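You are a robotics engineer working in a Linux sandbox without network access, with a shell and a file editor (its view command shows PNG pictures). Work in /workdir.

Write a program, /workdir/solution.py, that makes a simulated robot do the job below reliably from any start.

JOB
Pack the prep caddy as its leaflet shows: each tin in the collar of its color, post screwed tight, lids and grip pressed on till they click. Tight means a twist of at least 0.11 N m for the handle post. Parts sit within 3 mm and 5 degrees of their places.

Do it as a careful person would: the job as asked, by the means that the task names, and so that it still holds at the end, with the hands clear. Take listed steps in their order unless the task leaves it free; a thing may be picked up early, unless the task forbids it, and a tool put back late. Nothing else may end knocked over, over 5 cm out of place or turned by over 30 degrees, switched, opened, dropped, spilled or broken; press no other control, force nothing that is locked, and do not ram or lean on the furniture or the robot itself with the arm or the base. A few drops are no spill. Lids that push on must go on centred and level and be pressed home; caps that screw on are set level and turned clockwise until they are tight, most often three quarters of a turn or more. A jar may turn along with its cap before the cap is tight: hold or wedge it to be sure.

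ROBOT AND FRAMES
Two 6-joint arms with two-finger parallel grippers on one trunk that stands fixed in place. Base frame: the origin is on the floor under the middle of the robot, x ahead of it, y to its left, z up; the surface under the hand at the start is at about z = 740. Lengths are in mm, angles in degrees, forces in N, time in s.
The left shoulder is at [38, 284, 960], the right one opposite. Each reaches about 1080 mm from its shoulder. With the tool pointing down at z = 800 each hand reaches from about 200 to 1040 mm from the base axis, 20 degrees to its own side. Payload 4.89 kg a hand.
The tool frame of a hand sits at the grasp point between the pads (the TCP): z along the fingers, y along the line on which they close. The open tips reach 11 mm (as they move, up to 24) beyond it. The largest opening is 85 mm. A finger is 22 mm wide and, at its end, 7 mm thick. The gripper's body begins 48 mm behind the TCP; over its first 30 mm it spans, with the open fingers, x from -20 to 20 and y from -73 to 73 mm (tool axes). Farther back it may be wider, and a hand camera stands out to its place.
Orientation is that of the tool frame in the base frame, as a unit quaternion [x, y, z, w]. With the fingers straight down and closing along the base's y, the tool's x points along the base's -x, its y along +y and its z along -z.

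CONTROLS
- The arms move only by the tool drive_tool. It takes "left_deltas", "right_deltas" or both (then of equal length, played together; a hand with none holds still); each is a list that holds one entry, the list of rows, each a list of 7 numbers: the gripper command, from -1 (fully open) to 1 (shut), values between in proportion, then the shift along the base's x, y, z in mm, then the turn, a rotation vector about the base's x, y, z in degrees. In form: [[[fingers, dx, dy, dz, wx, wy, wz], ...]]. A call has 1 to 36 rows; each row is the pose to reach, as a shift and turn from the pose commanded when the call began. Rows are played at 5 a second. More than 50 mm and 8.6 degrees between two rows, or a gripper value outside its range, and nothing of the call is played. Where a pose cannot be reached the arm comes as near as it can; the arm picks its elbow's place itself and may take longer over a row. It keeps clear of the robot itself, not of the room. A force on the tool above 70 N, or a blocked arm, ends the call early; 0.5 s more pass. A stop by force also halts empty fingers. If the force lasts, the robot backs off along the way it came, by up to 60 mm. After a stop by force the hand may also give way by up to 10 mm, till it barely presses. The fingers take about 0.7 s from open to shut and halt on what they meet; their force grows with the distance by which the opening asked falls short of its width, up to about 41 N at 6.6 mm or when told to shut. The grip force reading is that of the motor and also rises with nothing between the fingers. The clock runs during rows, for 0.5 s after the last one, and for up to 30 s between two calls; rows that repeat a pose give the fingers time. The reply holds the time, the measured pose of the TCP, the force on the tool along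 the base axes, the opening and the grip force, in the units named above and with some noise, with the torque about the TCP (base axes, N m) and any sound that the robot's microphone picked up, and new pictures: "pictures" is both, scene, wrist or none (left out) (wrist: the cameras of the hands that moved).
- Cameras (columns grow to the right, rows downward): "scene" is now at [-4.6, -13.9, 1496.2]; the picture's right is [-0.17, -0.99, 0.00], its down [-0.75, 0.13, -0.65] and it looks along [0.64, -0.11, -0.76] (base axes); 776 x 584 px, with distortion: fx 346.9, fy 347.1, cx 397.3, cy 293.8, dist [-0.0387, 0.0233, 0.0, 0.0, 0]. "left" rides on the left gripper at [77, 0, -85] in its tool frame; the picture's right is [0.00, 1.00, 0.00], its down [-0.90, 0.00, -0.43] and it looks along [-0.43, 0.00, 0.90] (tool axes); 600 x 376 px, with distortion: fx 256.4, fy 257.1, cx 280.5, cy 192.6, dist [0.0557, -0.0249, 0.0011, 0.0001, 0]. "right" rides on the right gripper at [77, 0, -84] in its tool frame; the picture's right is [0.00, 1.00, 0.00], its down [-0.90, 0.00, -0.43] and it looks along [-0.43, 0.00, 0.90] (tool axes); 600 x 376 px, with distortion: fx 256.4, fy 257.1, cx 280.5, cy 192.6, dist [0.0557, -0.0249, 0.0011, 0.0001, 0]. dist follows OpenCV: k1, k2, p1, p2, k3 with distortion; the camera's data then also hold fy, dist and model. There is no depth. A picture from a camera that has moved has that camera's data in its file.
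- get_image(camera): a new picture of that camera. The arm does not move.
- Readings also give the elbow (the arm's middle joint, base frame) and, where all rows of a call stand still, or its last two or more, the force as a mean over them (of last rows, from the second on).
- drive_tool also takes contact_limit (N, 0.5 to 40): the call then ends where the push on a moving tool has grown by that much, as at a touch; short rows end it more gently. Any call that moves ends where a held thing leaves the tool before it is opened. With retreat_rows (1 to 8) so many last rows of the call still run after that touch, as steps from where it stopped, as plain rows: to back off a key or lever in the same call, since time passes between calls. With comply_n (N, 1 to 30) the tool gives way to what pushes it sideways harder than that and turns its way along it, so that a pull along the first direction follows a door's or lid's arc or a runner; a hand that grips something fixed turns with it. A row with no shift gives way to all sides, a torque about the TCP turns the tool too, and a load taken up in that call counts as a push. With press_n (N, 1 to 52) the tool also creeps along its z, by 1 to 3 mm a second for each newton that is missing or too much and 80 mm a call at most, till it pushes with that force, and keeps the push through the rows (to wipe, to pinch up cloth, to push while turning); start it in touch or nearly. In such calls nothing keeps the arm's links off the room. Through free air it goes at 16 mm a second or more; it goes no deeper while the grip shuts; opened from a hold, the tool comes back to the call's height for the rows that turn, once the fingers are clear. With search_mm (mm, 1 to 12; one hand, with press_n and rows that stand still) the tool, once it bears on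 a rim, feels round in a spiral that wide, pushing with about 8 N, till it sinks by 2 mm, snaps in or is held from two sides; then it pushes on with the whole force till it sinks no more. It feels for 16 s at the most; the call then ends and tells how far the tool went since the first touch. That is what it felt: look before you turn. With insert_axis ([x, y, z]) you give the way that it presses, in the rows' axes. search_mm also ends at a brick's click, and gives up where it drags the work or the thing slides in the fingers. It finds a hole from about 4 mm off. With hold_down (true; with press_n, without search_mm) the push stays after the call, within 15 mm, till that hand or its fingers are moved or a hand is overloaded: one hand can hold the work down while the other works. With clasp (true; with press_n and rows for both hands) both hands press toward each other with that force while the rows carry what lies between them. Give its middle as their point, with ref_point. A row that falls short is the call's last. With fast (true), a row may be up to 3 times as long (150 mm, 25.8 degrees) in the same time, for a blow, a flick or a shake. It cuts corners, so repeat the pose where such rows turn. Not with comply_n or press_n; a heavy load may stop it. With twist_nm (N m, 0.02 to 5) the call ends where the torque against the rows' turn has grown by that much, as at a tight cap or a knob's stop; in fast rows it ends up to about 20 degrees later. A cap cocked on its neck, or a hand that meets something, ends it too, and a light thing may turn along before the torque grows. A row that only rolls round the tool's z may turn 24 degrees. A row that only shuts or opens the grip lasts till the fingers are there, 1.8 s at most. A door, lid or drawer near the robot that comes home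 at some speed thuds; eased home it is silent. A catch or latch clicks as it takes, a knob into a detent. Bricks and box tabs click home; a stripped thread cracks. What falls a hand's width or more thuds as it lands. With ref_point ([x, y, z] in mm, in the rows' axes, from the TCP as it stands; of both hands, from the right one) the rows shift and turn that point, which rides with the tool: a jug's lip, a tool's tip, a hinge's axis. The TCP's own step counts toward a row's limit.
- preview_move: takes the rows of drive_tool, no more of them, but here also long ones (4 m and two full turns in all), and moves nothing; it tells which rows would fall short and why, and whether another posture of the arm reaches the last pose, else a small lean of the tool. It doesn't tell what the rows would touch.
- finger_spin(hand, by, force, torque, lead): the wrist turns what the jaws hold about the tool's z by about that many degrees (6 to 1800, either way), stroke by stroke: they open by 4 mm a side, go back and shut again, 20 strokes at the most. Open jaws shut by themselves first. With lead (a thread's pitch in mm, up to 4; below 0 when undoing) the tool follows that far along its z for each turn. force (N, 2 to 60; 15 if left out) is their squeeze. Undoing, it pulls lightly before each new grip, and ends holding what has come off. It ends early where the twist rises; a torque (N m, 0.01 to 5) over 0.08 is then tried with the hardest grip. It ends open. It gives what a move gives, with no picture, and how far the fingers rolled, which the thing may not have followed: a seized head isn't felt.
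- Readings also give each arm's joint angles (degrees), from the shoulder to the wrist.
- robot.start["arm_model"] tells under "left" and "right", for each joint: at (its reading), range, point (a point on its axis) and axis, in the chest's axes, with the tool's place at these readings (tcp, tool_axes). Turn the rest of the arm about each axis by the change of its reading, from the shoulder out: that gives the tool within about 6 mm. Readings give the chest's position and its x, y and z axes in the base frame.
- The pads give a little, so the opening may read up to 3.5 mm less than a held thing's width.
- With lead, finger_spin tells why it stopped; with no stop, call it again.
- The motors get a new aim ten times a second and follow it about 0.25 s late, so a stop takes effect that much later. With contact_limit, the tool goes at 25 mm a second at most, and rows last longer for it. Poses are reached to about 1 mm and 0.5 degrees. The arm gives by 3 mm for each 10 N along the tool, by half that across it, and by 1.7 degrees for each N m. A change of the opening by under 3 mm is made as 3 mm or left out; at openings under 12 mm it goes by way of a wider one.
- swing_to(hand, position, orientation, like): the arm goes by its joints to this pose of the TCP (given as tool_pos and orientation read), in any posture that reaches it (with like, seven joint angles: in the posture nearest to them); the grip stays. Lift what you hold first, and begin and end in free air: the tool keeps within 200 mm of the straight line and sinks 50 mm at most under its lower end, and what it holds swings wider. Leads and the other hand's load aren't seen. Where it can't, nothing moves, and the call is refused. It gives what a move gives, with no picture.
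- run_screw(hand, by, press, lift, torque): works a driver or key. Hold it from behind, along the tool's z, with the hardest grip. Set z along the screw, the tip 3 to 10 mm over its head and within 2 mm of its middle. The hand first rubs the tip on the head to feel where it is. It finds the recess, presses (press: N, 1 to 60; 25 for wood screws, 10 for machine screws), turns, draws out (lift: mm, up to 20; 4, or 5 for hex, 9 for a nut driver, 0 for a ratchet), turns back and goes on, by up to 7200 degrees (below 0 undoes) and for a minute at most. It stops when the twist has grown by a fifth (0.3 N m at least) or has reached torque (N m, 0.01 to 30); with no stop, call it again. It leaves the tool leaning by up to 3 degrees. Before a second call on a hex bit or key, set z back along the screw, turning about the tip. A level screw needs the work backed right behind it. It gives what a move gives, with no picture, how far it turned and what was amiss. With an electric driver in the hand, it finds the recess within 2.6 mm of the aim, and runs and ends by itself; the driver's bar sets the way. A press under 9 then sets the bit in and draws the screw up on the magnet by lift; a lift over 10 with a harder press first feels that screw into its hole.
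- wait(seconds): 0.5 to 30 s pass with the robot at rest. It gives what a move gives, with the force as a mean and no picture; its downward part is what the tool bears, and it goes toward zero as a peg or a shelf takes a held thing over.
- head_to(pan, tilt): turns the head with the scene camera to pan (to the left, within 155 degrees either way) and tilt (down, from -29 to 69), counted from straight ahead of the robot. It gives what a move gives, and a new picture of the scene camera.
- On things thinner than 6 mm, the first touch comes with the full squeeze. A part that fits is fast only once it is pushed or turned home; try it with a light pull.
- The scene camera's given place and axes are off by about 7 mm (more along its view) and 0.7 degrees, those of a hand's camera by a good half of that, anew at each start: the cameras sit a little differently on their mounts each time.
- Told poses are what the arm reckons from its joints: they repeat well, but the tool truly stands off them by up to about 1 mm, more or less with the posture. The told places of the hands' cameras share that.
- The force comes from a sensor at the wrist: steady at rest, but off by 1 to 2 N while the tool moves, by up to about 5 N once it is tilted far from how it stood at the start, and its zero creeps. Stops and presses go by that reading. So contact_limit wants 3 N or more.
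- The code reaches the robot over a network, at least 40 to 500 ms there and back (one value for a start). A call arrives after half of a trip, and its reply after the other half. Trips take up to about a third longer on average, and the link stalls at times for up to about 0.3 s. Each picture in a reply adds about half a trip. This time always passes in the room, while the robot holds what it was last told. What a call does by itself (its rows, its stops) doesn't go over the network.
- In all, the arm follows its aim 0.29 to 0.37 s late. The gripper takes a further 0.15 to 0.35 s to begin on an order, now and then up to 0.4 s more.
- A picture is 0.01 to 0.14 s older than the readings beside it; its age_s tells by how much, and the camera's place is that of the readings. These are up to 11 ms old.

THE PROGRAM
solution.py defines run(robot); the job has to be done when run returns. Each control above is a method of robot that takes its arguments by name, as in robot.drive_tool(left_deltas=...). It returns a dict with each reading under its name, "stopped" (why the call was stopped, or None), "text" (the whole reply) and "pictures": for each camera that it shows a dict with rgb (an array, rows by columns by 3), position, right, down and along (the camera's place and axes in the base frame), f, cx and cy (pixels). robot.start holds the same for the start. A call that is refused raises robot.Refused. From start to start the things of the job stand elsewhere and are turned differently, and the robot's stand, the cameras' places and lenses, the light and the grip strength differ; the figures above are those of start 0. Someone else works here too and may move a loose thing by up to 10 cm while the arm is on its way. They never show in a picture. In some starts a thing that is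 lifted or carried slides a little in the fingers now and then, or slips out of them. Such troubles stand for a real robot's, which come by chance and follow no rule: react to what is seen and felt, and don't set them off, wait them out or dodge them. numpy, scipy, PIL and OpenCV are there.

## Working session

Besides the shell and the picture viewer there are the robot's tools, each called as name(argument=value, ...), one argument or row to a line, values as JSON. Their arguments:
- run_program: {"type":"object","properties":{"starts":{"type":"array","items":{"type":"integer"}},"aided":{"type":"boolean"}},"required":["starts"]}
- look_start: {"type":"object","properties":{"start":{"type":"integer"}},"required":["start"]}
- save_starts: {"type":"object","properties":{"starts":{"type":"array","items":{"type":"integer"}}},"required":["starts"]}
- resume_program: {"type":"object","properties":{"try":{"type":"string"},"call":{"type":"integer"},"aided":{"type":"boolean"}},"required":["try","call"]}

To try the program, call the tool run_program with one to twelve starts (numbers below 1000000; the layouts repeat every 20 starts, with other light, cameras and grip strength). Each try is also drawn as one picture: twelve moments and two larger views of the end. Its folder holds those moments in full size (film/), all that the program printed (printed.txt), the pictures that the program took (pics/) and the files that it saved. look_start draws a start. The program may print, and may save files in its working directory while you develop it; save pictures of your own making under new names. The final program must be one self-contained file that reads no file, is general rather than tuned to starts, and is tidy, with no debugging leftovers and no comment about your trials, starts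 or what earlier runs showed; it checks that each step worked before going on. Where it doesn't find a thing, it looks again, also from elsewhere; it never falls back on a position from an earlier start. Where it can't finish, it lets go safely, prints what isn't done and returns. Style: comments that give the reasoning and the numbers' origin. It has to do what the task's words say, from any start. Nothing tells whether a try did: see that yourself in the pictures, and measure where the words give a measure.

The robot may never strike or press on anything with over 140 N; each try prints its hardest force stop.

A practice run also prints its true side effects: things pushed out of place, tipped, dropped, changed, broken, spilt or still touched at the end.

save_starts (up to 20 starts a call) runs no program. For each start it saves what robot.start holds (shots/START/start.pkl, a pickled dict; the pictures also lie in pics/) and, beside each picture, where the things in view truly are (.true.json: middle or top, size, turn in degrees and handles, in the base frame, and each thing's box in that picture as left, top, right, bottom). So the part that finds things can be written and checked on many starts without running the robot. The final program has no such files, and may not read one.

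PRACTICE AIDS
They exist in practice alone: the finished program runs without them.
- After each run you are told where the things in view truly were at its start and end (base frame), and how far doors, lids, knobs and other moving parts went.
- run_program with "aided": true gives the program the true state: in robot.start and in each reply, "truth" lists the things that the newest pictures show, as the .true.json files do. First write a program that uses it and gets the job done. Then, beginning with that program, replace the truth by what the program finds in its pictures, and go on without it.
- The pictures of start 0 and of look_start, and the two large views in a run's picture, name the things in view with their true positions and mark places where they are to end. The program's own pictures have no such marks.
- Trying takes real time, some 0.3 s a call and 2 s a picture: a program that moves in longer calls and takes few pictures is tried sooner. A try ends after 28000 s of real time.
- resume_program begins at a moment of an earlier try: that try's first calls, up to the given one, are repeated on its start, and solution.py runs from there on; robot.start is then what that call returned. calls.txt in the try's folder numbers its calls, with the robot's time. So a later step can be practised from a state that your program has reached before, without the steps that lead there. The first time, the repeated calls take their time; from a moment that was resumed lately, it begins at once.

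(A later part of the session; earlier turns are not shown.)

```bash
cd /workdir && cat dev/p4_find.py dev/p5_arm.py
```

```text
# ---------------------------------------------------------------- finding parts

def ramp(value, none, full):
    return np.clip((value - none) / (full - none), 0, 1)


def likeness(view, colour, pixels):
    """How much the pixels have a part's colour, 0 to 1.

    The limits lie between the part's tones and the wood's (red 0.05 to 0.25,
    blue -0.5 to -0.05).
    """
    light, red, blue = np.moveaxis(sample(view.tones, pixels) - view.neutral, -1, 0)
    if colour == "purple":
        return ramp(blue, 0.12, 0.22) * ramp(red, -0.03, 0.04)
    if colour == "green":
        return ramp(red, -0.1, -0.2) * ramp(blue, 0.06, -0.02)
    if colour == "red":
        return ramp(red, 0.28, 0.42) * ramp(blue, 0.2, 0.12) * ramp(blue, -0.8, -0.55)
    if colour == "yellow":
        band = ramp(blue, -0.55, -0.75) * ramp(red, -0.03, 0.05) * ramp(red, 0.5, 0.38)
        garlic = ramp(blue, -0.1, -0.18) * ramp(abs(red - 0.04), 0.13, 0.07)
        return np.maximum(band, garlic * ramp(sample(view.speckle, pixels), 0.1, 0.2))
    if colour == "brown":
        dark = ramp(light, -0.15, -0.3) * ramp(blue, -0.6, -0.4)
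        sheen = ramp(light, 0.02, -0.08) * ramp(blue, -0.07, -0.01)
        return (np.maximum(dark, sheen) * ramp(abs(red - 0.17), 0.18, 0.13)
                * ramp(blue, 0.2, 0.12))
    grey = ramp(abs(blue - 0.04), 0.15, 0.1) * ramp(red, 0.07, 0.02)
    if colour == "white":
        return grey * ramp(red, -0.1, -0.06) * ramp(light, -0.2, 0.0)
    if colour == "glass":
        return grey * ramp(red, -0.22, -0.16) * ramp(light, 0.0, 0.12)
    return grey


def resemblance(views, part, others=()):
    """The outline's agreement, marked down for a wrong colour or a wrong end."""
    out = spokes(part.axis)[::2]
    coat = np.vstack([part.foot + h * part.axis + r * out for r, h in part.kind.coat])
    ends = np.array([part.foot + h * part.axis + 11 * out for h in (0, part.kind.height)])
    blockers = cylinders_of([part, *others])
    colour, food = [], []
    for view in views:
        pixels = view.project(coat)
        seen = view.shows(pixels) & ~hidden(coat, view.position, blockers)
        shades = (part.colour, "glass") if part.kind is SHUT_TIN else (part.colour,)
        colour += list(np.max([likeness(view, shade, pixels) for shade in shades], axis=0)[seen])
        facing = unit(view.position - part.centre) @ part.axis
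        if part.kind is TIN and abs(facing) > 0.4:
            # A lying tin's outline is nearly the same both ways round; the food tells.
            end = ends[int(facing > 0)]
            pixels = view.project(end)
            seen = view.shows(pixels) & ~hidden(end, view.position, blockers)
            speckled = ramp(sample(view.speckle, pixels), 0.05, 0.13)[seen]
            food += list(speckled if facing > 0 else 1 - speckled)
    colour_share = np.sum(colour) / (len(colour) + 1)
    food_share = (np.sum(food) + 5) / (len(food) + 7)
    usual = 0.93 if part.tilt > 110 else 1.0        # few parts land on their heads
    return (agreement(views, part, others) * (0.3 + 0.7 * ramp(colour_share, 0.1, 0.5))
            * np.interp(food_share, (0.2, 0.5, 1.0), (0.4, 0.85, 1.0)) * usual)


def sweep(views, thing, shifts, others=()):
    """The thing at the one of these shifts where its outline agrees best."""
    total, seen = np.zeros(len(shifts)), 60.0
    for view in views:
        points, _, normals, length = (a[:, ::2] for a in trace(view, thing, others))
        used = length > 0.3
        grain = sample(view.coarse_grain, view.project(points[used][:, None] + shifts))
        total += np.einsum("psc,pc->s", grain[..., :2], doubled(normals[used]) * length[used, None])
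        seen += length[used] @ grain[..., 2]
    score = total / seen
    thing = thing.nudged(np.r_[shifts[score.argmax()], 0, 0, 0])
    thing.quality = float(score.max())
    return thing


def resting_axes(kind, anyhow):
    """The ways a part may rest: on an end, on the board's edge, lying, or leaning anyhow."""
    axes = [UP, -UP]
    # The board is 12 mm thick, which leans a part by some 20 degrees.
    leans = {LID: (21, 159), POST: (90,), GRIP: (72, 100)}.get(kind, (21, 90))
    if anyhow:
        leans = np.arange(0, 180, 11.25 if kind is POST else 22.5)[1:]
    for lean in np.radians(leans):
        count = int(36 * np.sin(lean) if kind is POST else 8 + 16 * np.sin(lean) ** 4)
        axes += list(np.sin(lean) * heading(np.arange(count) * 360 / count) + np.cos(lean) * UP)
    return axes


def nearest_views(views, point, count):
    showing = [v for v in views if v.shows(v.project(point + 15 * spokes(UP)[::8])).mean() > 0.6]
    return sorted(showing, key=lambda v: np.linalg.norm(v.position - point))[:count]


FLOORS = np.array([TABLE_Z, BOARD_Z, PLATE_Z, PLATE_Z + COLLAR_HEIGHT, BOARD_Z + TIN.height,
                   PLATE_Z + TIN.height])


def settle(views, part, others):
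    """A part's exact pose. Where it rests flat on something, that fixes height and lean."""
    best = fit(views, part, leeway((6, 6, 2), 8), others, (6, 5, 4, 3, 2, 2))
    axis = unit(best.axis * ([0, 0, 1] if abs(best.axis[2]) > 0.7 else [1, 1, 0]))
    flat = best.posed(best.centre, axis)
    drop = min(flat.floor - FLOORS, key=abs)
    if angle_between(axis, best.axis) < 8 and abs(drop) < 5:
        flat = fit(views, flat.posed(flat.centre - drop * UP, axis),
                   leeway((4, 4, 0.1), (0.01, 0.01, 5)), others, (4, 3, 2))
        best = flat if flat.quality > best.quality - 0.07 else best
    best.quality = resemblance(views, best, others)
    return best


def locate(views, kind, colour, spot, floors, scene, anyhow):
    """The best pose of a part within about 30 mm of the spot, of those it could rest in."""
    views = nearest_views(views, spot, 4)
    others = [o for o in scene.things() if level_distance(o.centre, spot) < 200]
    shifts = level_grid([0, 0, 0], 30, 30, 3).reshape(-1, 3)
    shifts = shifts[np.linalg.norm(shifts, axis=1) < 31]
    guesses = [sweep(views, Part(kind, colour, at_height(spot, floor + resting_height(kind, axis)),
                                 axis), shifts, others)
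               for axis in resting_axes(kind, anyhow) for floor in floors] if views else []
    poses = []
    # The grip is almost a ball, so many of its poses look alike at first.
    for guess in sorted(guesses, key=lambda part: -part.quality)[:24 if kind is GRIP else 6]:
        poses.append(settle(views, guess, others))
    # The rough search can hardly tell a part's two ends apart.
    best = best_of(poses)
    poses += [settle(views, best.posed(best.centre, -best.axis), others)] if best else []
    return best_of(filter(scene.bears, poses))


def held_pose(view, load):
    """How a part lies in the fingers: as it was, slid along the pads, or swivelled too.

    In a single picture a part's rings have look-alikes, so each of these has to
    agree clearly better than the one before.
    """
    position, axes, gap = view.tool
    shifts = level_grid([0, 0, 0], 18, 54, 1.5).reshape(-1, 3)[:, :2] @ axes[:, ::2].T
    poses = [(0.0, fit([view], load, leeway((2, 0.5, 1), (1, 1.5, 0.5), axes)))]
    for pitch in range(-32, 33, 4):
        guess = load.nudged(np.r_[0, 0, 0, pitch * axes[:, 1]])
        spine = guess.foot + np.linspace(0, load.kind.height, 9)[:, None] * guess.axis
        x, _, z = np.moveaxis((spine + shifts[:, None] - position) @ axes, -1, 0)
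        # Its axis passes between the fingers, or just by their edges, and not through the palm.
        between = ((abs(x) < 18) & (z < tip_reach(gap) + 6)).any(1) & (z.min(1) > -70)
        if between.any():
            guess = sweep([view], guess, shifts[between])
            poses.append((0.2 if pitch else 0.08,
                          fit([view], guess, leeway((3, 0.5, 3), (1, 2, 0.5), axes), (), (4, 3, 2))))
    held = max(poses, key=lambda pair: pair[1].quality - pair[0])[1]
    # From this near, it also shows if the part's ends were mistaken.
    flipped = held.posed(held.centre, -held.axis)
    return flipped if resemblance([view], flipped) > resemblance([view], held) + 0.1 else held


def unexplained(view, colour, scene):
    """The picture's area that doesn't show a known thing of this colour, or the leaflet."""
    alike = ("white", "glass") if colour in ("white", "glass") else (colour,)
    known = [part for part in scene.loose + scene.caddy.parts()
             if part.colour in alike or part.kind is SHUT_TIN]
    bodies = [foot + radius * spokes(axis) + np.array([[[0]], [[length]]]) * axis
              for foot, axis, radius, length in cylinders_of(known)]
    for collar in set(alike) & set(COLOURS):
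        # A ring, as twelve convex pieces.
        ring = np.array([scene.caddy.collar(collar) + radius * spokes(UP) + rise * UP for
                         radius, rise in product((COLLAR_INNER, COLLAR_OUTER), (0, COLLAR_HEIGHT))])
        bodies += [np.roll(ring, i, axis=1)[:, :5] for i in range(0, SAMPLES, 4)]
    mask = view.clear.copy()
    for points in (*bodies, scene.leaflet.outline(view.position)[0]):
        view.blank(mask, points.reshape(-1, 3))
    return mask


def candidate_spots(views, wanted, middle, half, scene):
    """Kind, colour and place, wherever most views show a wanted part's colour."""
    spots = []
    for kind, colour in dict.fromkeys(wanted if views else ()):
        masks = [unexplained(view, colour, scene) for view in views]
        # At two heights: that of a part on the board, and of one on the caddy.
        grid = np.array([level_grid(at_height(middle, BOARD_Z + rise), *half, 4.0)
                         for rise in (20, 58)])
        total, seen = 0.0, 0.7
        for view, mask in zip(views, masks):
            pixels = view.project(np.vstack(grid))
            shown = sample(mask, pixels, cv2.INTER_NEAREST)
            total, seen = total + likeness(view, colour, pixels) * shown, seen + shown
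        share = (total / seen).reshape(grid.shape[:-1])
        # Patches of a part's size count; wide ones, such as shadows and walls, don't.
        share = gaussian_filter(share, (0, 2.5, 2.5)) - 0.8 * gaussian_filter(share, (0, 9, 9))
        peaks = (share == maximum_filter(share, (1, 11, 11))) & (share > 0.02)
        peaks &= share > 0.9 * maximum_filter(share, 11)
        best = np.argsort(-share[peaks])[:wanted.count((kind, colour)) + 2]
        spots += [(kind, colour, spot) for spot in grid[peaks][best]]
    return spots


def in_plain_sight(view, part, others):
    """Near enough to tell, and hardly cut by the frame, a finger or another thing."""
    seen = (trace(view, part, others)[3] > 0).sum() / part.outline(view.position)[2].sum()
    return seen > 0.85 and np.linalg.norm(view.position - part.centre) < 330


def seated(views, seat, others):
    """How surely a part is seen in its seat. Cocked on a rim, it would be 9 mm or more off."""
    seen = fit(views, seat, leeway((1.5, 1.5, 1), 0.3), others, (3, 2, 2))
    return resemblance(views, seen, others) * (np.linalg.norm(seen.centre - seat.centre) < 3)


# Outlines of real parts agree by 0.5 to 0.8. Chance ones reach 0.3 where a whole
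# area is searched, and 0.1 at a given place.
FOUND, THERE, MAYBE, GONE = 0.38, 0.28, 0.22, 0.15


def find_parts(views, wanted, middle, half, scene):
    """The wanted parts, a list of (kind, colour), that seem to show in an area of the table."""
    candidates = []
    for kind, colour, spot in candidate_spots(views, wanted, middle, half, scene):
        on_caddy = level_distance(spot, scene.caddy.centre) < PLATE_RADIUS + 20
        # The last one or two may have fallen and be leaning on something.
        candidates.append(locate(views, kind, colour, spot, FLOORS[1:] if on_caddy else FLOORS[:2],
                                 scene, anyhow=len(wanted) < 3))
    found, wanted = [], list(wanted)
    for part in sorted(filter(None, candidates), key=lambda part: -part.quality):
        apart = all(np.linalg.norm(part.centre - o.centre) > 28 for o in found + scene.loose)
        if part.quality > MAYBE and apart and (part.kind, part.colour) in wanted:
            wanted.remove((part.kind, part.colour))
            found.append(part)
    return found


def hidden_grip(views, caddy):
    """The grip, roughly, if it is in a hollow between post and tins, too dark for an outline."""
    hollows = (caddy.centre + GRIP.radius * UP
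               + (POST.radius + GRIP.radius + 1) * heading(caddy.yaw + 36.0 + 72.0 * np.arange(5)))
    murk = []
    for hollow in hollows:
        points, tones = hollow + 8 * (spokes(UP) + UP), [np.zeros(3)]
        for view in views:
            pixels = view.project(points)
            seen = view.shows(pixels) & ~hidden(points, view.position, caddy.cylinders())
            tones += list(sample(view.tones, pixels)[seen] - view.neutral)
        light, _, blue = np.median(tones, axis=0)
        murk.append(blue - light)
    # The grip is darker and bluer than the shaded plate by 0.16; shadows differ by 0.07.
    if max(murk) < np.median(murk) + 0.11:
        return None
    return Part(GRIP, "brown", hollows[np.argmax(murk)], UP)


def find_moved_caddy(views, caddy):
    """The caddy within 120 mm of where it was. Its outline repeats five times; its colours don't."""
    shifts = level_grid([0, 0, 0], 120, 120, 3).reshape(-1, 3)
    caddy = best_of(sweep(views, replace(caddy, yaw=caddy.yaw + yaw), shifts)
                    for yaw in range(-36, 36, 4))
    rim = COLLAR_HEIGHT * UP + (COLLAR_INNER + COLLAR_OUTER) / 2 * spokes(UP)
    caddy = max((replace(caddy, yaw=caddy.yaw + 72 * fifths) for fifths in range(5)),
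                key=lambda guess: sum(likeness(view, c, view.project(guess.collar(c) + rim)).mean()
                                      for view, c in product(views, COLOURS)))
    return fit(views, caddy, CADDY_LEEWAY)


@dataclass(eq=False)
class Panel:
    """A rectangle that shifts and turns on the level: table, board or leaflet."""
    shape: np.ndarray
    centre: np.ndarray
    yaw: float = 0.0
    quality: float = 0.0

    @property
    def corners(self):
        return self.centre + self.shape @ turn([0, 0, self.yaw]).T

    def local(self, points):
        return (points - self.centre) @ turn([0, 0, self.yaw])

    def nudged(self, step):
        return Panel(self.shape, self.centre + step[:3], self.yaw + step[5])

    def outline(self, eye):
        first = self.corners[:, None]
        side = np.roll(first, -1, axis=0) - first
        points = first + np.linspace(0, 1, SAMPLES)[:, None] * side
        return points, np.broadcast_to(unit(side), points.shape), points[..., 2] < eye[2] - 50


SQUARE = np.array([(-1, -1, 0), (-1, 1, 0), (1, 1, 0), (1, -1, 0)])
# An A3 sheet that leans back by 27 degrees, from the middle of its foot.
LEAFLET_SHAPE = np.array([(0, -210, 0), (0, 210, 0), (135, 210, 265), (135, -210, 265)], float)


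def find_top(views, half, height, caddy):
    """The board or the table under the caddy."""
    shifts = level_grid([0, 0, 0], 105, 105, 3).reshape(-1, 3)
    middle = at_height(caddy.centre, height)
    guesses = [sweep(views, Panel(SQUARE * [*half, 0], middle, yaw), shifts)
               for yaw in (0.0, (caddy.yaw + 90) % 180 - 90)]
    return fit(views, best_of(guesses), CADDY_LEEWAY)


def find_leaflet(views, board):
    """The leaflet behind the board: grey paper inside its outline, wood outside."""
    inner = Panel(LEAFLET_SHAPE * [0.4, 0.975, 0.4] + [2.5, 0, 5], np.zeros(3))
    outer = Panel(LEAFLET_SHAPE * [0.4, 1.025, 0.4] - [5, 0, 0], np.zeros(3))
    rims = np.array([p.outline(UP)[0][[0, 1, 3], ::4].reshape(-1, 3) for p in (inner, outer)])
    places = level_grid(at_height(board.centre + [190, 0, 0], TABLE_Z), 70, 200, 5).reshape(-1, 3)
    guesses = []
    for yaw in (-6.0, -3.0, 0.0, 3.0, 6.0):
        score = 0.0
        for view in views:
            inside, outside = (view.project(places[:, None] + rim @ turn([0, 0, yaw]).T)
                               for rim in rims)
            step = likeness(view, "grey", inside) - likeness(view, "grey", outside)
            score = score + (step * view.shows(inside) * view.shows(outside)).sum(1)
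        guesses.append(Panel(LEAFLET_SHAPE, places[score.argmax()], yaw, score.max()))
    return fit(views, best_of(guesses), leeway((3, 3, 0.01), (0.001, 0.001, 2)))


# ---------------------------------------------------------------- the arms

class Setback(Exception):
    """A step didn't go as it should; the part is looked for and taken anew."""


class Linkage:
    """An arm's kinematics from the robot's own model, for many poses at once."""

    ELBOW, WRIST, ROLL = 3, 5, 6

    def __init__(self, model, chest_position, chest_axes):
        frame = np.array(chest_axes, float)
        self.home = np.array(model["at"], float)
        self.limits = np.array(model["range"], float)
        self.points = chest_position + np.array([*model["point"], model["tcp"]]) @ frame
        self.axes = unit(np.array([*model["axis"], *model["tool_axes"]]) @ frame)
        self.roll_sign = np.sign(self.axes[self.ROLL] @ self.axes[-1])

    def forward(self, joints):
        """Points of the joints and the TCP; axes of the joints and the tool."""
        points = np.tile(self.points, (len(joints), 1, 1))
        axes = np.tile(self.axes, (len(joints), 1, 1))
        for j in range(self.ROLL, -1, -1):
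            spin = turn((joints[:, j] - self.home[j])[:, None] * self.axes[j]).transpose(0, 2, 1)
            points[:, j + 1:] = (points[:, j + 1:] - self.points[j]) @ spin + self.points[j]
            axes[:, j + 1:] = axes[:, j + 1:] @ spin
        return points, axes

    def solve(self, positions, tools):
        """Joint angles and joint places for tool poses, and which of them are in reach."""
        joints = np.tile(self.home, (len(positions), 1))
        lever = 200.0       # weighs the tool's direction against its place
        for _ in range(16):
            points, axes = self.forward(joints)
            miss = np.hstack([positions - points[:, -1], lever * (tools[:, :, 2] - axes[:, -1])])
            hinges = axes[:, :self.ROLL]
            rates = np.dstack([np.cross(hinges, points[:, -1:] - points[:, :self.ROLL]),
                               lever * np.cross(hinges, axes[:, -1:])])
            step = np.degrees(np.linalg.solve(rates @ rates.transpose(0, 2, 1) + 50 * np.eye(6),
                                              rates @ miss[..., None]))[..., 0]
            joints[:, :self.ROLL] += step / np.maximum(abs(step).max(1, keepdims=True) / 20, 1)
            # With the elbow bent by 18 degrees, 10 mm of reach are left: more than
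            # the model's 6 mm of error.
            joints[:, self.ELBOW] = np.maximum(joints[:, self.ELBOW], 18)
        roll = np.degrees(np.arctan2((tools[:, :, 0] * axes[:, -2]).sum(1),
                                     (tools[:, :, 0] * axes[:, -3]).sum(1)))
        joints[:, self.ROLL] = (joints[:, self.ROLL] + self.roll_sign * roll + 180) % 360 - 180
        moving = self.limits[:, 0] < self.limits[:, 1]
        spare = np.minimum(joints - self.limits[:, 0], self.limits[:, 1] - joints)[:, moving]
        # Near a straight wrist, small turns of the tool need wide swings of the joints.
        bent = np.sin(np.radians(joints[:, self.WRIST])) > 0.35
        # Nearer in, the wrist meets its own upper arm or the trunk, by preview_move.
        wrist = points[:, self.WRIST]
        unfolded = (np.hypot(*(wrist - self.points[0]).T[:2]) > 225) & (wrist[:, 0] > 195)
        reached = np.linalg.norm(miss, axis=1) < 1
        return joints, points, reached & (spare.min(1) > 8) & bent & unfolded

    def within_reach(self, position, axes):
        """The pose itself, or the nearest one toward or away from the base that is in reach."""
        outward = unit(at_height(position - self.points[0], 0))
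        places = position + np.array([0, -10, 10, -20, 20, -35, 35, -55, 55])[:, None] * outward
        return places[self.solve(places, np.array([axes] * len(places)))[2].argmax()], axes


GIVE = 0.5               # mm that the aim lies deeper than the tool for each newton of push
# The left hand's place of rest: out of the other's way and of the head's view,
# with its arm no wider than its base. The right one's is opposite.
PARKING = np.array([410.0, 350.0, 1040.0])


def eased(count):
    """Fractions of a move that starts and ends gently; its top speed is 1.5 of the mean."""
    t = np.arange(1, count + 1) / count
    return t * t * (3 - 2 * t)


class Arm:
    """One hand: its moves, fingers and camera."""

    def __init__(self, robot, name):
        start = robot.start
        self.robot, self.name = robot, name
        self.side = 1 if name == "left" else -1
        self.linkage = Linkage(start["arm_model"][name], start["chest position"],
                               start["chest axes"])
        self.camera = Camera()
        self.reply = start
        self.aim = self.position, self.axes     # the commanded pose, which rows count from
        self.fingers = 1 - 2 * min(self.gap / FULL_GAP, 1)
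        self.in_hand = None                     # the part that is held, in tool axes
        self.clicked = False                    # whether a click has been heard

    @property
    def position(self):
        return np.array(self.reply[f"{self.name}_tool_pos"], float)

    @property
    def axes(self):
        return Rotation.from_quat(self.reply[f"{self.name}_orientation"]).as_matrix()

    @property
    def gap(self):
        return self.reply[f"{self.name}_finger_gap"]

    @property
    def load(self):
        """The held part where it is now."""
        part = self.in_hand
        return part and part.posed(self.position + self.axes @ part.centre, self.axes @ part.axis)

    @load.setter
    def load(self, part):
        self.in_hand = part.posed((part.centre - self.position) @ self.axes, part.axis @ self.axes)

    def take(self, reply, aim=None):
        """Take in a reply. Without an aim, the call has left the tool where it reads."""
        self.reply = reply
        self.clicked |= any(sound in str(reply.get("heard")) for sound in ("snap", "click"))
        position, axes = aim or (self.position, self.axes)
        # Poses are reached to about 1 mm, so only a greater miss shows a wrong tally.
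        trust = np.clip(np.linalg.norm(self.position - position) / 2, 0.4, 1) ** 2
        self.aim = (position + trust * (self.position - position),
                    turn(trust * turn_vector(self.axes @ axes.T)) @ axes)
        # The pads may read 3.5 mm under a held thing's width.
        if self.in_hand and self.gap < 2 * self.in_hand.kind.radius - 6:
            self.in_hand = None
            raise Setback("it slipped out of the fingers")
        return reply

    def play(self, poses, **options):
        """Play poses as rows. True if the tool got to the last one."""
        position, axes = self.aim
        rows = [[float(x) for x in (self.fingers, *(p - position), *turn_vector(a @ axes.T))]
                for p, a in poses]
        reply = self.robot.drive_tool(**{f"{self.name}_deltas": [rows]}, **options)
        miss = np.linalg.norm(reply[f"{self.name}_tool_pos"] - poses[-1][0])
        arrived = not reply["stopped"] and miss < 3 and "press_n" not in options
        self.take(reply, poses[-1] if arrived else None)
        return arrived

    def path(self, *stations, step, start=None):
        """Poses through the stations, within the limits of a row."""
        stations = [start or self.aim, *stations]
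        rolls = self.linkage.solve(*map(np.array, zip(*stations)))[0][:, Linkage.ROLL]
        poses = []
        for (p0, a0), (p1, a1), change in zip(stations, stations[1:], np.diff(rolls)):
            tip = turn_vector(swing(a0[:, 2], a1[:, 2]))
            roll = turn_vector((turn(tip) @ a0).T @ a1)[2]
            # Roll the way round that keeps the last joint inside its range.
            roll += 360 * np.round((self.linkage.roll_sign * change - roll) / 360)
            rows = 1.5 * max(np.linalg.norm(p1 - p0) / step, np.linalg.norm([*tip, roll]) / 8.2)
            poses += [(p0 + t * (p1 - p0), turn(t * tip) @ a0 @ turn([0, 0, t * roll]))
                      for t in eased(int(rows) + 1)]
            # The arm follows a third of a second late; a pause keeps it from cutting the corner.
            poses += poses[-1:] if rows > 0.1 else []
        return poses

    def move(self, *stations, step=45.0):
        poses = self.path(*stations, step=step)
        while poses:
            # A call has 36 rows at most; its turn is kept under half a circle.
            turned = [np.linalg.norm(turn_vector(a @ self.aim[1].T)) > 160 for _, a in poses[:35]]
            count = (turned + [True]).index(True) + 1
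            if not self.play(poses[:count]):
                reason = self.reply["stopped"] or "the tool fell short"
                self.play([self.aim] * 4)       # lets the fingers show whether they are empty
                raise Setback(f"a move ended early: {reason}")
            poses = poses[count:]

    def back_off(self, distance):
        """Draw back along the fingers, as far as the arm can, and count anew from there."""
        position, axes = self.aim
        self.play(self.path((position - distance * axes[:, 2], axes), step=20.0))

    def feel(self, position, limit=5.0):
        """Go slowly to a place. True if something was touched on the way."""
        start, axes = self.aim
        count = min(int(np.linalg.norm(position - start) / 2) + 1, 20)
        poses = [(start + (position - start) * (i + 1) / count, axes) for i in range(count)]
        return not self.play(poses, contact_limit=limit)

    def press(self, force, **options):
        """Push straight down, and return the height reached.

        The push would outlast the call, so it is taken off again.
        """
        self.play([self.aim] * 8, press_n=force, insert_axis=[0, 0, -1], **options)
        position, axes = self.aim
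        push = max(self.reply[f"{self.name}_ft_force"][2], 0)
        self.play([(position + share * GIVE * push * UP, axes) for share in eased(3)])
        self.take(self.reply)
        return position[2]

    def spin(self, **options):
        reply = self.take(self.robot.finger_spin(hand=self.name, **options))
        self.fingers = 1 - 2 * self.gap / FULL_GAP      # it ends with the fingers just open
        return reply

    def open_to(self, gap):
        fingers = 1 - 2 * min(gap / FULL_GAP, 1)
        self.in_hand = None
        if fingers != self.fingers:
            self.fingers = fingers
            self.play([self.aim])

    def grip(self, part):
        self.open_to(0)
        if abs(self.gap - 2 * part.kind.radius) > 4.5:
            raise Setback(f"the fingers shut to {self.gap} mm, which isn't its width")
        self.load = part
        # The pads have centred it and turned it square to themselves.
        self.in_hand = part.posed(self.in_hand.centre * [1, 0, 1], self.in_hand.axis * [1, 0, 1])

    def look(self):
        picture = self.robot.get_image(camera=self.name)["pictures"][self.name]
        return View(picture, self.camera, (self.position, self.axes, self.gap))
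```

```bash
cd /workdir && cat dev/p6_plan.py
```

```text
# ---------------------------------------------------------------- planning

def hand_balls(gap):
    """The hand as balls (x, y, z, radius) in tool axes; the pads are bare points."""
    half, tip = gap / 2, tip_reach(gap)
    finger = [(x, half + out, tip - back, 0) for x in (-11, 0, 11)
              for back, out in ((0, 0), (0, 7), (12, 9), (24, 11), (36, 12))]
    finger += [(x, half + out, tip - 48, 11) for x in (-8, 8) for out in (8, 21)]
    finger += [(0, 53, -68, 21), (0, 27, -68, 21)]
    body = [(0, 0, -68, 21), (0, 0, -110, 42), (0, 0, -150, 44), (0, 0, -195, 48)]
    camera = [(82, 0, -97, 30), (50, 0, -115, 25)]
    return np.array(finger + [(x, -y, z, r) for x, y, z, r in finger] + body + camera, float)


def part_balls(part):
    """Bare points round a part, in the frame that its pose is given in."""
    points = [foot + h * axis + radius * spokes(axis)[::6]
              for foot, axis, radius, length in part.cylinders() for h in (0, length / 2, length)]
    return np.pad(np.vstack(points), ((0, 0), (0, 1)))


def outside(*overhangs):
    """Distance from a body, given how far a point lies beyond each of its faces."""
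    overhangs = np.array(overhangs)
    return np.linalg.norm(np.maximum(overhangs, 0), axis=0) + np.minimum(overhangs.max(0), 0)


class Scene:
    """Where everything was last seen."""

    def __init__(self, caddy, board, leaflet, table):
        self.caddy, self.board, self.leaflet, self.table = caddy, board, leaflet, table
        self.loose = []
        self.pins = []
        self.snags = []         # tool poses in which taking a part has failed

    def things(self, but=None):
        return [thing for thing in (self.caddy, *self.loose) if thing is not but]

    def after(self, part, pose):
        """The scene as it would be with one part moved, or taken away if there is no pose."""
        scene = copy(self)
        scene.loose = [pose if p is part else p for p in self.loose if pose or p is not part]
        return scene

    def unpacked(self, collar):
        """The scene with a collar's tin, shut or open, as the last of the loose parts."""
        steps = [step for step in self.caddy.fitted if step[1] == collar]
        scene = copy(self)
        scene.caddy = replace(self.caddy, fitted=tuple(
            step for step in self.caddy.fitted if step not in steps))
        scene.loose = [*self.loose,
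                       self.caddy.seat(TIN if steps[-1][0] is TIN else SHUT_TIN, collar)]
        return scene

    def beyond_board(self, points):
        """How far points lie outside the board's edge, seen from above."""
        return outside(*np.moveaxis(abs(self.board.local(points)[..., :2]) - BOARD_HALF, -1, 0))

    def above_floor(self, points):
        return np.minimum(points[..., 2] - TABLE_Z,
                          outside(self.beyond_board(points), points[..., 2] - BOARD_Z))

    def from_things(self, points, but=None):
        x, y, z = np.moveaxis(self.leaflet.local(points), -1, 0)
        run, half_width, rise = LEAFLET_SHAPE[2]
        distance = outside((z * run - x * rise) / np.hypot(run, rise), abs(y) - half_width, z - rise)
        for foot, axis, radius, length in cylinders_of(self.things(but)) + self.pins:
            height = (points - foot) @ axis
            out = np.linalg.norm(points - foot - height[..., None] * axis, axis=-1)
            distance = np.minimum(distance, outside(out - radius, abs(height - length / 2) - length / 2))
        return distance

    def from_walls(self, points):
        """The table stands in a corner: a wall on its right, and one behind with a sill."""
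        x, y, z = np.moveaxis(self.table.local(points), -1, 0)
        # The sill stands out by 100 mm at most, from 385 to 420 mm above the table.
        sill = outside(TABLE_HALF[0] - 100 - x, abs(z - 400) - 40)
        return np.minimum(np.minimum(TABLE_HALF[0] - x, TABLE_HALF[1] + y), sill)

    def bears(self, part):
        """Whether a part could rest so: neither sunk into anything nor in mid-air."""
        points = part_balls(part)[:, :3]
        return abs(np.minimum(self.above_floor(points), self.from_things(points, part)).min()) < 6

    def room(self, arm, positions, tools, balls, but=None):
        """Free millimetres round hand and wrist at each pose; -99 where it can't be taken."""
        _, joints, in_reach = arm.linkage.solve(positions, tools)
        points = positions[:, None] + balls[:, :3] @ tools.transpose(0, 2, 1)
        # The wrist's housings: at its first two joints, and behind the tool.
        wrist = np.stack([joints[:, 4], joints[:, 5], positions - 250 * tools[:, :, 2]], 1)
        points, radii = np.hstack([points, wrist]), np.r_[balls[:, 3], 70, 70, 62]
        over_floor = self.above_floor(points) - np.where(radii > 0, radii + 5, 0.3)
        # The head places the walls to 15 mm. The forearm's ends stand out by 100 mm.
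        free = (np.minimum(self.from_things(points, but), self.from_walls(points) - 15) - radii).min(1)
        free = np.minimum(free, self.from_walls(joints[:, 3:5]).min(1) - 115)
        # The other arm is parked, and fills the space from its base to its hand.
        x, y, _ = np.moveaxis(joints[:, 4:], -1, 0)
        apart = np.hypot(np.maximum(x - PARKING[0], 0), y + arm.side * PARKING[1]).min(1) > 220
        return np.where(in_reach & apart & (over_floor.min(1) > 0), free, -99.0)

    def free_spots(self, part):
        """Level, open places on the board or just before it, the handiest first."""
        grid = level_grid(self.board.centre - [70, 0, 0], 150, 320, 20).reshape(-1, 3)
        edge = self.beyond_board(grid)
        grid[:, 2] = np.where(edge > 0, TABLE_Z, BOARD_Z)
        free = self.from_things(np.c_[grid[:, :2], np.full(len(grid), BOARD_Z + 6)], part)
        size = np.hypot(part.kind.radius, part.kind.height / 2)
        cost = (np.linalg.norm(grid - part.centre, axis=1) - 4 * np.minimum(free, 110)
                + 0.5 * np.linalg.norm(grid - self.caddy.centre, axis=1))
        spots = []
        for i in np.argsort(cost):
            if (abs(edge[i]) > size + 20 and free[i] > size + 25
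                    and all(level_distance(grid[i], s) > 90 for s in spots)):
                spots.append(grid[i])
        return spots[:5]


@dataclass
class Plan:
    """One carry: how the tool takes the part, and the pose in which it leaves it."""
    arm: Arm
    part: Part
    position: np.ndarray
    axes: np.ndarray
    gap: float
    cost: float
    goal: Part = None


# Holds: the height on a part's axis at which the pads take it, and how far the tips go
# past that. The first keeps them above the collars with a tin and above the lids with the
# post; the others are for a fallen part with little room round it.
HOLDS = {TIN: ((30, 11), (38, 5), (23, 5), (8, 5)), LID: ((8, 6),), SHUT_TIN: ((43, 9),),
         POST: tuple((h, bite) for bite in (15, 5) for h in (78, 90, 60, 42, 26, 8)),
         GRIP: ((24, 14), (24, 6))}
LET_GO = 10.0            # the fingers open by this much to leave a part
STEEPEST = 56.0          # beyond this lean the hand's body meets the table


def holding_poses(part, hold, pitches):
    """Tool poses round a part's axis, for each pitch about the closing line.

    Flat pads hold a round part at any such pitch. So the same grip can take a
    part that leans or lies, or reach a far collar with the hand leaning.
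    """
    kind, (height, bite) = part.kind, hold
    level = np.cross(part.axis, UP) if 3 < part.tilt < 177 else across(part.axis)[1]
    closing = turn(np.arange(0, 360, 7.5)[:, None] * part.axis) @ unit(level)
    straight = np.stack([np.cross(closing, -part.axis), closing,
                         np.broadcast_to(-part.axis, closing.shape)], -1)
    tools = straight @ turn(pitches[:, None] * [0, 1, 0])[:, None]
    sin, cos = abs(np.sin(np.radians(pitches))), np.cos(np.radians(pitches))
    # A lid is so low that leaning pads get at its rim only with their lower corners.
    aside = np.clip(12 * np.sin(np.radians(2 * pitches)), -7, 7) * (kind is LID)
    # The pads' corners, 11 mm to each side, keep 2 mm from whatever the part rests on.
    depth = np.where(cos > 0, height, kind.height - height)
    standing = (depth - 2 - (11 - abs(aside)) * sin) / np.maximum(abs(cos), 0.5)
    lying = (kind.radius - 2 - 11 * abs(cos)) / np.maximum(sin, 0.5)
    bite = np.where(abs(cos) > 0.5, np.minimum(bite, standing), bite)
    bite = np.where(sin > 0.5, np.minimum(bite, lying), bite)
    offset = np.c_[aside, 0 * aside, bite - tip_reach(2 * kind.radius)]
    return part.foot + height * part.axis + np.einsum("pyij,pj->pyi", tools, offset), tools


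def pose_costs(scene, arm, positions, tools, gaps, but=None):
    """How awkward it is to work in each pose, with the fingers between two gaps."""
    lean = np.degrees(np.arccos(np.clip(-tools[..., 2, 2], -1, 1)))
    usable = lean < STEEPEST
    # The fingers come and go along the tool's axis.
    balls = np.vstack([hand_balls(min(gaps)),
                       *(hand_balls(max(gaps)) - [0, 0, back, 0] for back in (0, 35))])
    room = np.full(lean.shape, -99.0)
    if usable.any():
        at, axes = positions[usable], tools[usable]
        above = at - 55 * axes[:, :, 2] + 20 * UP
        room[usable] = np.minimum(scene.room(arm, at, axes, balls, but),
                                  scene.room(arm, above, axes, balls[:1], but))
    yaw = np.degrees(np.arccos(np.clip(tools[..., 1, 1], -1, 1)))
    # Pictures place things to 1 mm, so less room than 3 mm is a last resort.
    cost = np.interp(room, (0.5, 3, 14), (70, 22, 0)) + 0.004 * lean ** 2 + 0.04 * yaw
    return np.where(room > 0.5, cost, np.inf)


@lru_cache(maxsize=64)
def takings(scene, arm, part, hold):
    """The best way to take a part at each pitch that is possible, as yet without a goal."""
    pitches = np.arange(-180, 180, 7.5)
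    positions, tools = holding_poses(part, hold, pitches)
    x, _, z = np.moveaxis((part_balls(part)[:, :3] - positions[:, :1]) @ tools[:, 0], -1, 0)
    # The hand's body begins 48 mm behind the TCP, and a long part has to pass beside it.
    fits = ~((z < -42) & (abs(x) < 0.55 * -z)).any(1)
    width = 2 * part.kind.radius
    gaps = width + np.array([22, 12, 7, 4])
    costs = np.stack([pose_costs(scene, arm, positions, tools, (width, gap), part)
                      for gap in gaps], -1) + (0, 6, 16, 45)
    for position, axes in scene.snags:
        # A trace over 2.85 means a turn of under 22 degrees.
        alike = (tools * axes).sum((2, 3)) > 2.85
        costs[alike & (np.linalg.norm(positions - position, axis=2) < 15)] = np.inf
    plans = []
    for i in np.flatnonzero(fits & np.isfinite(costs.min((1, 2)))):
        yaw, gap = np.unravel_index(costs[i].argmin(), costs[i].shape)
        plans.append(Plan(arm, part, positions[i, yaw], tools[i, yaw], gaps[gap],
                          costs[i].min() + 0.3 * min(abs(pitches[i]), 30)))
    return plans


def leaving_poses(part, position, axes, goal):
    """Tool poses, all round the goal's axis, that put a part that is held so in its place."""
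    tools = turn(np.arange(0, 360, 15)[:, None] * goal.axis) @ swing(part.axis, goal.axis) @ axes
    if 3 < goal.tilt < 177:
        # The first one gets a level closing line, which keeps both tips off the table.
        tools = swing(tools[0, :, 1], unit(np.cross(goal.axis, UP)), goal.axis) @ tools
    return goal.centre - tools @ ((part.centre - position) @ axes), tools


def plan_carry(scene, arm, part, goal, most_pitch):
    """The best way for an arm to bring a part into the goal's pose, or None."""
    width = 2 * part.kind.radius
    for hold in HOLDS[part.kind]:
        plans = [plan for plan in takings(scene, arm, part, hold)
                 if angle_between(plan.axes[:, 2], -part.axis) < most_pitch + 1]
        if plans:
            poses = zip(*(leaving_poses(part, plan.position, plan.axes, goal) for plan in plans))
            costs = pose_costs(scene, arm, *map(np.array, poses), (width, width + LET_GO), part)
            best = cheapest(replace(plan, goal=goal, cost=plan.cost + cost)
                            for plan, cost in zip(plans, costs.min(1)))
            if best:
                return best
    return None


def cheapest(plans):
    return min((p for p in plans if p and np.isfinite(p.cost)), key=lambda p: p.cost, default=None)


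def plan_fitting(scene, arms, part, seat):
    """A carry straight to the seat; an upright hand is preferred, as it sees best."""
    arms = sorted(arms, key=lambda arm: arm.side * (scene.caddy.centre[1] - part.centre[1]))
    for most_pitch, arm in product((22.5, 52.5), arms):
        plan = plan_carry(scene, arm, part, seat, most_pitch)
        if plan:
            return plan
    return None


# Axes for a part that is put down on its way, each at most one carry from the one before:
# upright; lying with its top toward the robot, where a leaning hand can take it; on its head.
STAGES = ([UP], heading(np.array([120.0, 180.0, 240.0])), [-UP])


def plan_restaging(scene, arms, part, seat, stages=STAGES):
    """A carry to a free place, into the first of the stages from which the part can go on."""
    arms = sorted(arms, key=lambda arm: arm.side * (scene.caddy.centre[1] - part.centre[1]))
    for arm, (stage, axes), spot in product(arms, enumerate(stages), scene.free_spots(part)):
        goals = [part.posed(spot + resting_height(part.kind, axis) * UP, axis) for axis in axes]
        plans = [plan_carry(scene, arm, part, goal, 180) for goal in goals]
        for plan in filter(None, plans):
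            after = scene.after(part, plan.goal)
            onward = (plan_restaging(after, [arm], plan.goal, seat, STAGES[:stage]) if stage
                      else plan_fitting(after, arms, plan.goal, seat))
            plan.cost += onward.cost if onward else np.inf
        if cheapest(plans):
            return cheapest(plans)
    return None


def plan_moving(scene, arms, part, seat, its_turn):
    """A carry to the seat or, failing that, to a better place."""
    plan = its_turn and plan_fitting(scene, arms, part, seat)
    plan = plan or plan_restaging(scene, arms, part, seat)
    if not plan and part.kind is GRIP:
        # It is 35 to 42 mm wide in every direction, so the pads can lift it like a ball.
        ball = part.posed(part.centre, UP)
        plan = plan_restaging(scene.after(part, ball), arms, ball, seat, STAGES[:1])
    return plan


def plan_making_way(scene, arms, part):
    """The scene and the carry for taking out the nearest tin that hems a fallen part in."""
    points = part_balls(part)[:, :2]
    distances = {collar: np.linalg.norm(points - scene.caddy.collar(collar)[:2], axis=1).min()
                 for _, collar in scene.caddy.fitted if collar and scene.caddy.lies_under(part)}
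    for collar in sorted(distances, key=distances.get):
        after = scene.unpacked(collar)
        tin = after.loose[-1]
        # The knuckles stand out by 35 mm from what the fingers hold.
        plan = (distances[collar] < LID.radius + 35
                and plan_restaging(after, arms, tin, tin.posed(tin.centre, UP), STAGES[:1]))
        if plan:
            return after, plan
    return scene, None


def plan_push(scene, arm, part):
    """A pose for the shut fingers beside a hemmed-in part, and the push that frees it most."""
    points = part_balls(part)[:, :3]
    yaws = np.arange(0.0, 360.0, 30.0)
    if 45 < part.tilt < 135:
        # Pushed from the side, a lying part would roll away.
        yaws = np.degrees(np.arctan2(part.axis[1], part.axis[0])) + np.array([0, 180])
    pushes = []
    # The tips stand out by 13 mm from the tool's axis, the knuckles by 32.
    for yaw, about, lead in product(yaws, range(0, 360, 45), (16, 36)):
        way, axes = heading(yaw), downward(yaw + about)
        shifts = np.linspace(0, lead + 35, 6)[:, None] * way
        behind = ((points - part.centre) @ way).min() - lead
        # A low push doesn't tip the part over.
        start = at_height(part.centre + behind * way,
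                          max(part.floor + 4, part.centre[2] - 8) + tip_reach(0))
        room = scene.room(arm, start + shifts, np.array([axes] * len(shifts)), hand_balls(0), part)
        track = points + 3 * UP + np.linspace(9, 45, 5)[:, None, None] * way
        # The board's edge is in the way too, if the part lies beside it.
        free = (scene.from_things(track, part).min(1)
                + 10 * np.minimum(scene.above_floor(track).min(1), 0))
        if min(*room, *scene.room(arm, start[None], axes[None], hand_balls(0))) > 1:
            pushes.append((free[-1] + 3 * min(free.min(), 0), start, axes, shifts[-1]))
    if not pushes:
        raise Setback(f"the fingers can't get at the {part}")
    return max(pushes, key=lambda push: push[0])[1:]


def handiest(scene, arm, positions, tools, gaps):
    """The least awkward of some poses; the hand isn't turned for a small gain."""
    change = np.linalg.norm(turn_vector(tools @ arm.axes.T), axis=1)
    cost = pose_costs(scene, arm, positions, tools, gaps) + 0.2 * np.minimum(change, 15)
    if not np.isfinite(cost.min()):
        raise Setback("there is no room for the hand")
    return positions[cost.argmin()], tools[cost.argmin()]


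def placing_pose(scene, arm, goal):
    """The tool's pose that puts the load, as it now lies in the fingers, into the goal's."""
    return handiest(scene, arm, *leaving_poses(arm.load, arm.position, arm.axes, goal),
                    (arm.gap, arm.gap + LET_GO))


def pressing_pose(scene, arm, point):
    """A pose with the lowest edge of the shut fingertips at a point."""
    tools = np.array([downward(*pair) for pair in product(range(-90, 91, 15), (0, 10, 20))])
    edge = -11 * np.sign(np.round(tools[:, 2, :1], 3)) * tools[:, :, 0]
    return handiest(scene, arm, point - edge - tip_reach(0) * tools[:, :, 2], tools, (0,))


def viewing_pose(scene, arm, target, distance, yaw, pitch):
    """A free pose that points the fingers at the target, as near as may be to the one asked."""
    changes = np.array(list(product((0, 40, 90), (0, -20, 20, -45, 45), (0, -10, 10, 20, 35))))
    tools = np.array([downward(yaw + y, pitch + p) for _, y, p in changes])
    positions = target - (distance + changes[:, :1]) * tools[:, :, 2]
    room = scene.room(arm, positions, tools, hand_balls(FULL_GAP))
    cost = np.where(room > 25, abs(changes) @ (0.4, 0.5, 1.0), np.inf)
    return (positions[cost.argmin()], tools[cost.argmin()]) if np.isfinite(cost.min()) else None


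def unloading_pose(scene, arm):
    """A pose over a free place: with the load level if the hand allows, else as it comes."""
    load = arm.load
    spots = scene.free_spots(load)
    for axis, spot in product((UP, -UP, unit(at_height(load.axis, 0) + 1e-6)), spots):
        with suppress(Setback):
            goal = load.posed(spot + resting_height(load.kind, axis) * UP, axis)
            position, axes = placing_pose(scene, arm, goal)
            return position + 40 * UP, axes
    return next(filter(None, (viewing_pose(scene, arm, spot, 130, 0, 0) for spot in spots)), arm.aim)


def route(scene, arm, position, axes):
    """Stations of a free way to a pose: up, across and down, round the near side if need be.

    A load stays low, so that it hasn't far to fall if it slips. The empty hand
    passes over the height of a standing post, which someone may have moved.
    """
    start, start_axes = arm.aim
    balls = hand_balls(arm.gap)
    far = level_distance(start, position) > 30
    if arm.in_hand:
        # On a long way there is room for the load to slide down in the fingers.
        balls = np.vstack([balls, *(part_balls(arm.in_hand) + [0, 0, slide, 0]
                                    for slide in (0, 12 * far))])
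    lowest = BOARD_Z + (TIN.height + 5 if arm.in_hand else POST.height + 15)
    hang = max((balls[:, 3] - balls[:, :3] @ a[2]).max() for a in (start_axes, axes))
    level = max(min(start[2], position[2]), lowest + hang if far else 0)
    halfway = arm.path((position, axes), step=10)
    middle, middle_axes = halfway[len(halfway) // 2]
    ways = []
    for rise, pull in sorted(product((0, 15, 30, 55, 90, 140), (0, 70, 150, 260)),
                             key=lambda way: way[0] + 0.3 * way[1]):
        stations = [(at_height(start, max(start[2], level + rise)), start_axes),
                    (at_height(middle - [pull, 0, 0], max(middle[2], level + rise)), middle_axes),
                    (at_height(position, max(position[2], level + rise)), axes)]
        stations = [arm.linkage.within_reach(*s) for s in (stations if pull else stations[::2])]
        poses = arm.path(*stations[1:], step=25, start=stations[0])
        ways.append((scene.room(arm, *map(np.array, zip(*poses)), balls).min(), stations))
        if ways[-1][0] > (15 if far else 5):
            break
    room, stations = max(ways, key=lambda way: way[0])
    if room < 0:
        raise Setback("there is no free way for the hand")
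    return [*stations, (position, axes)]
```

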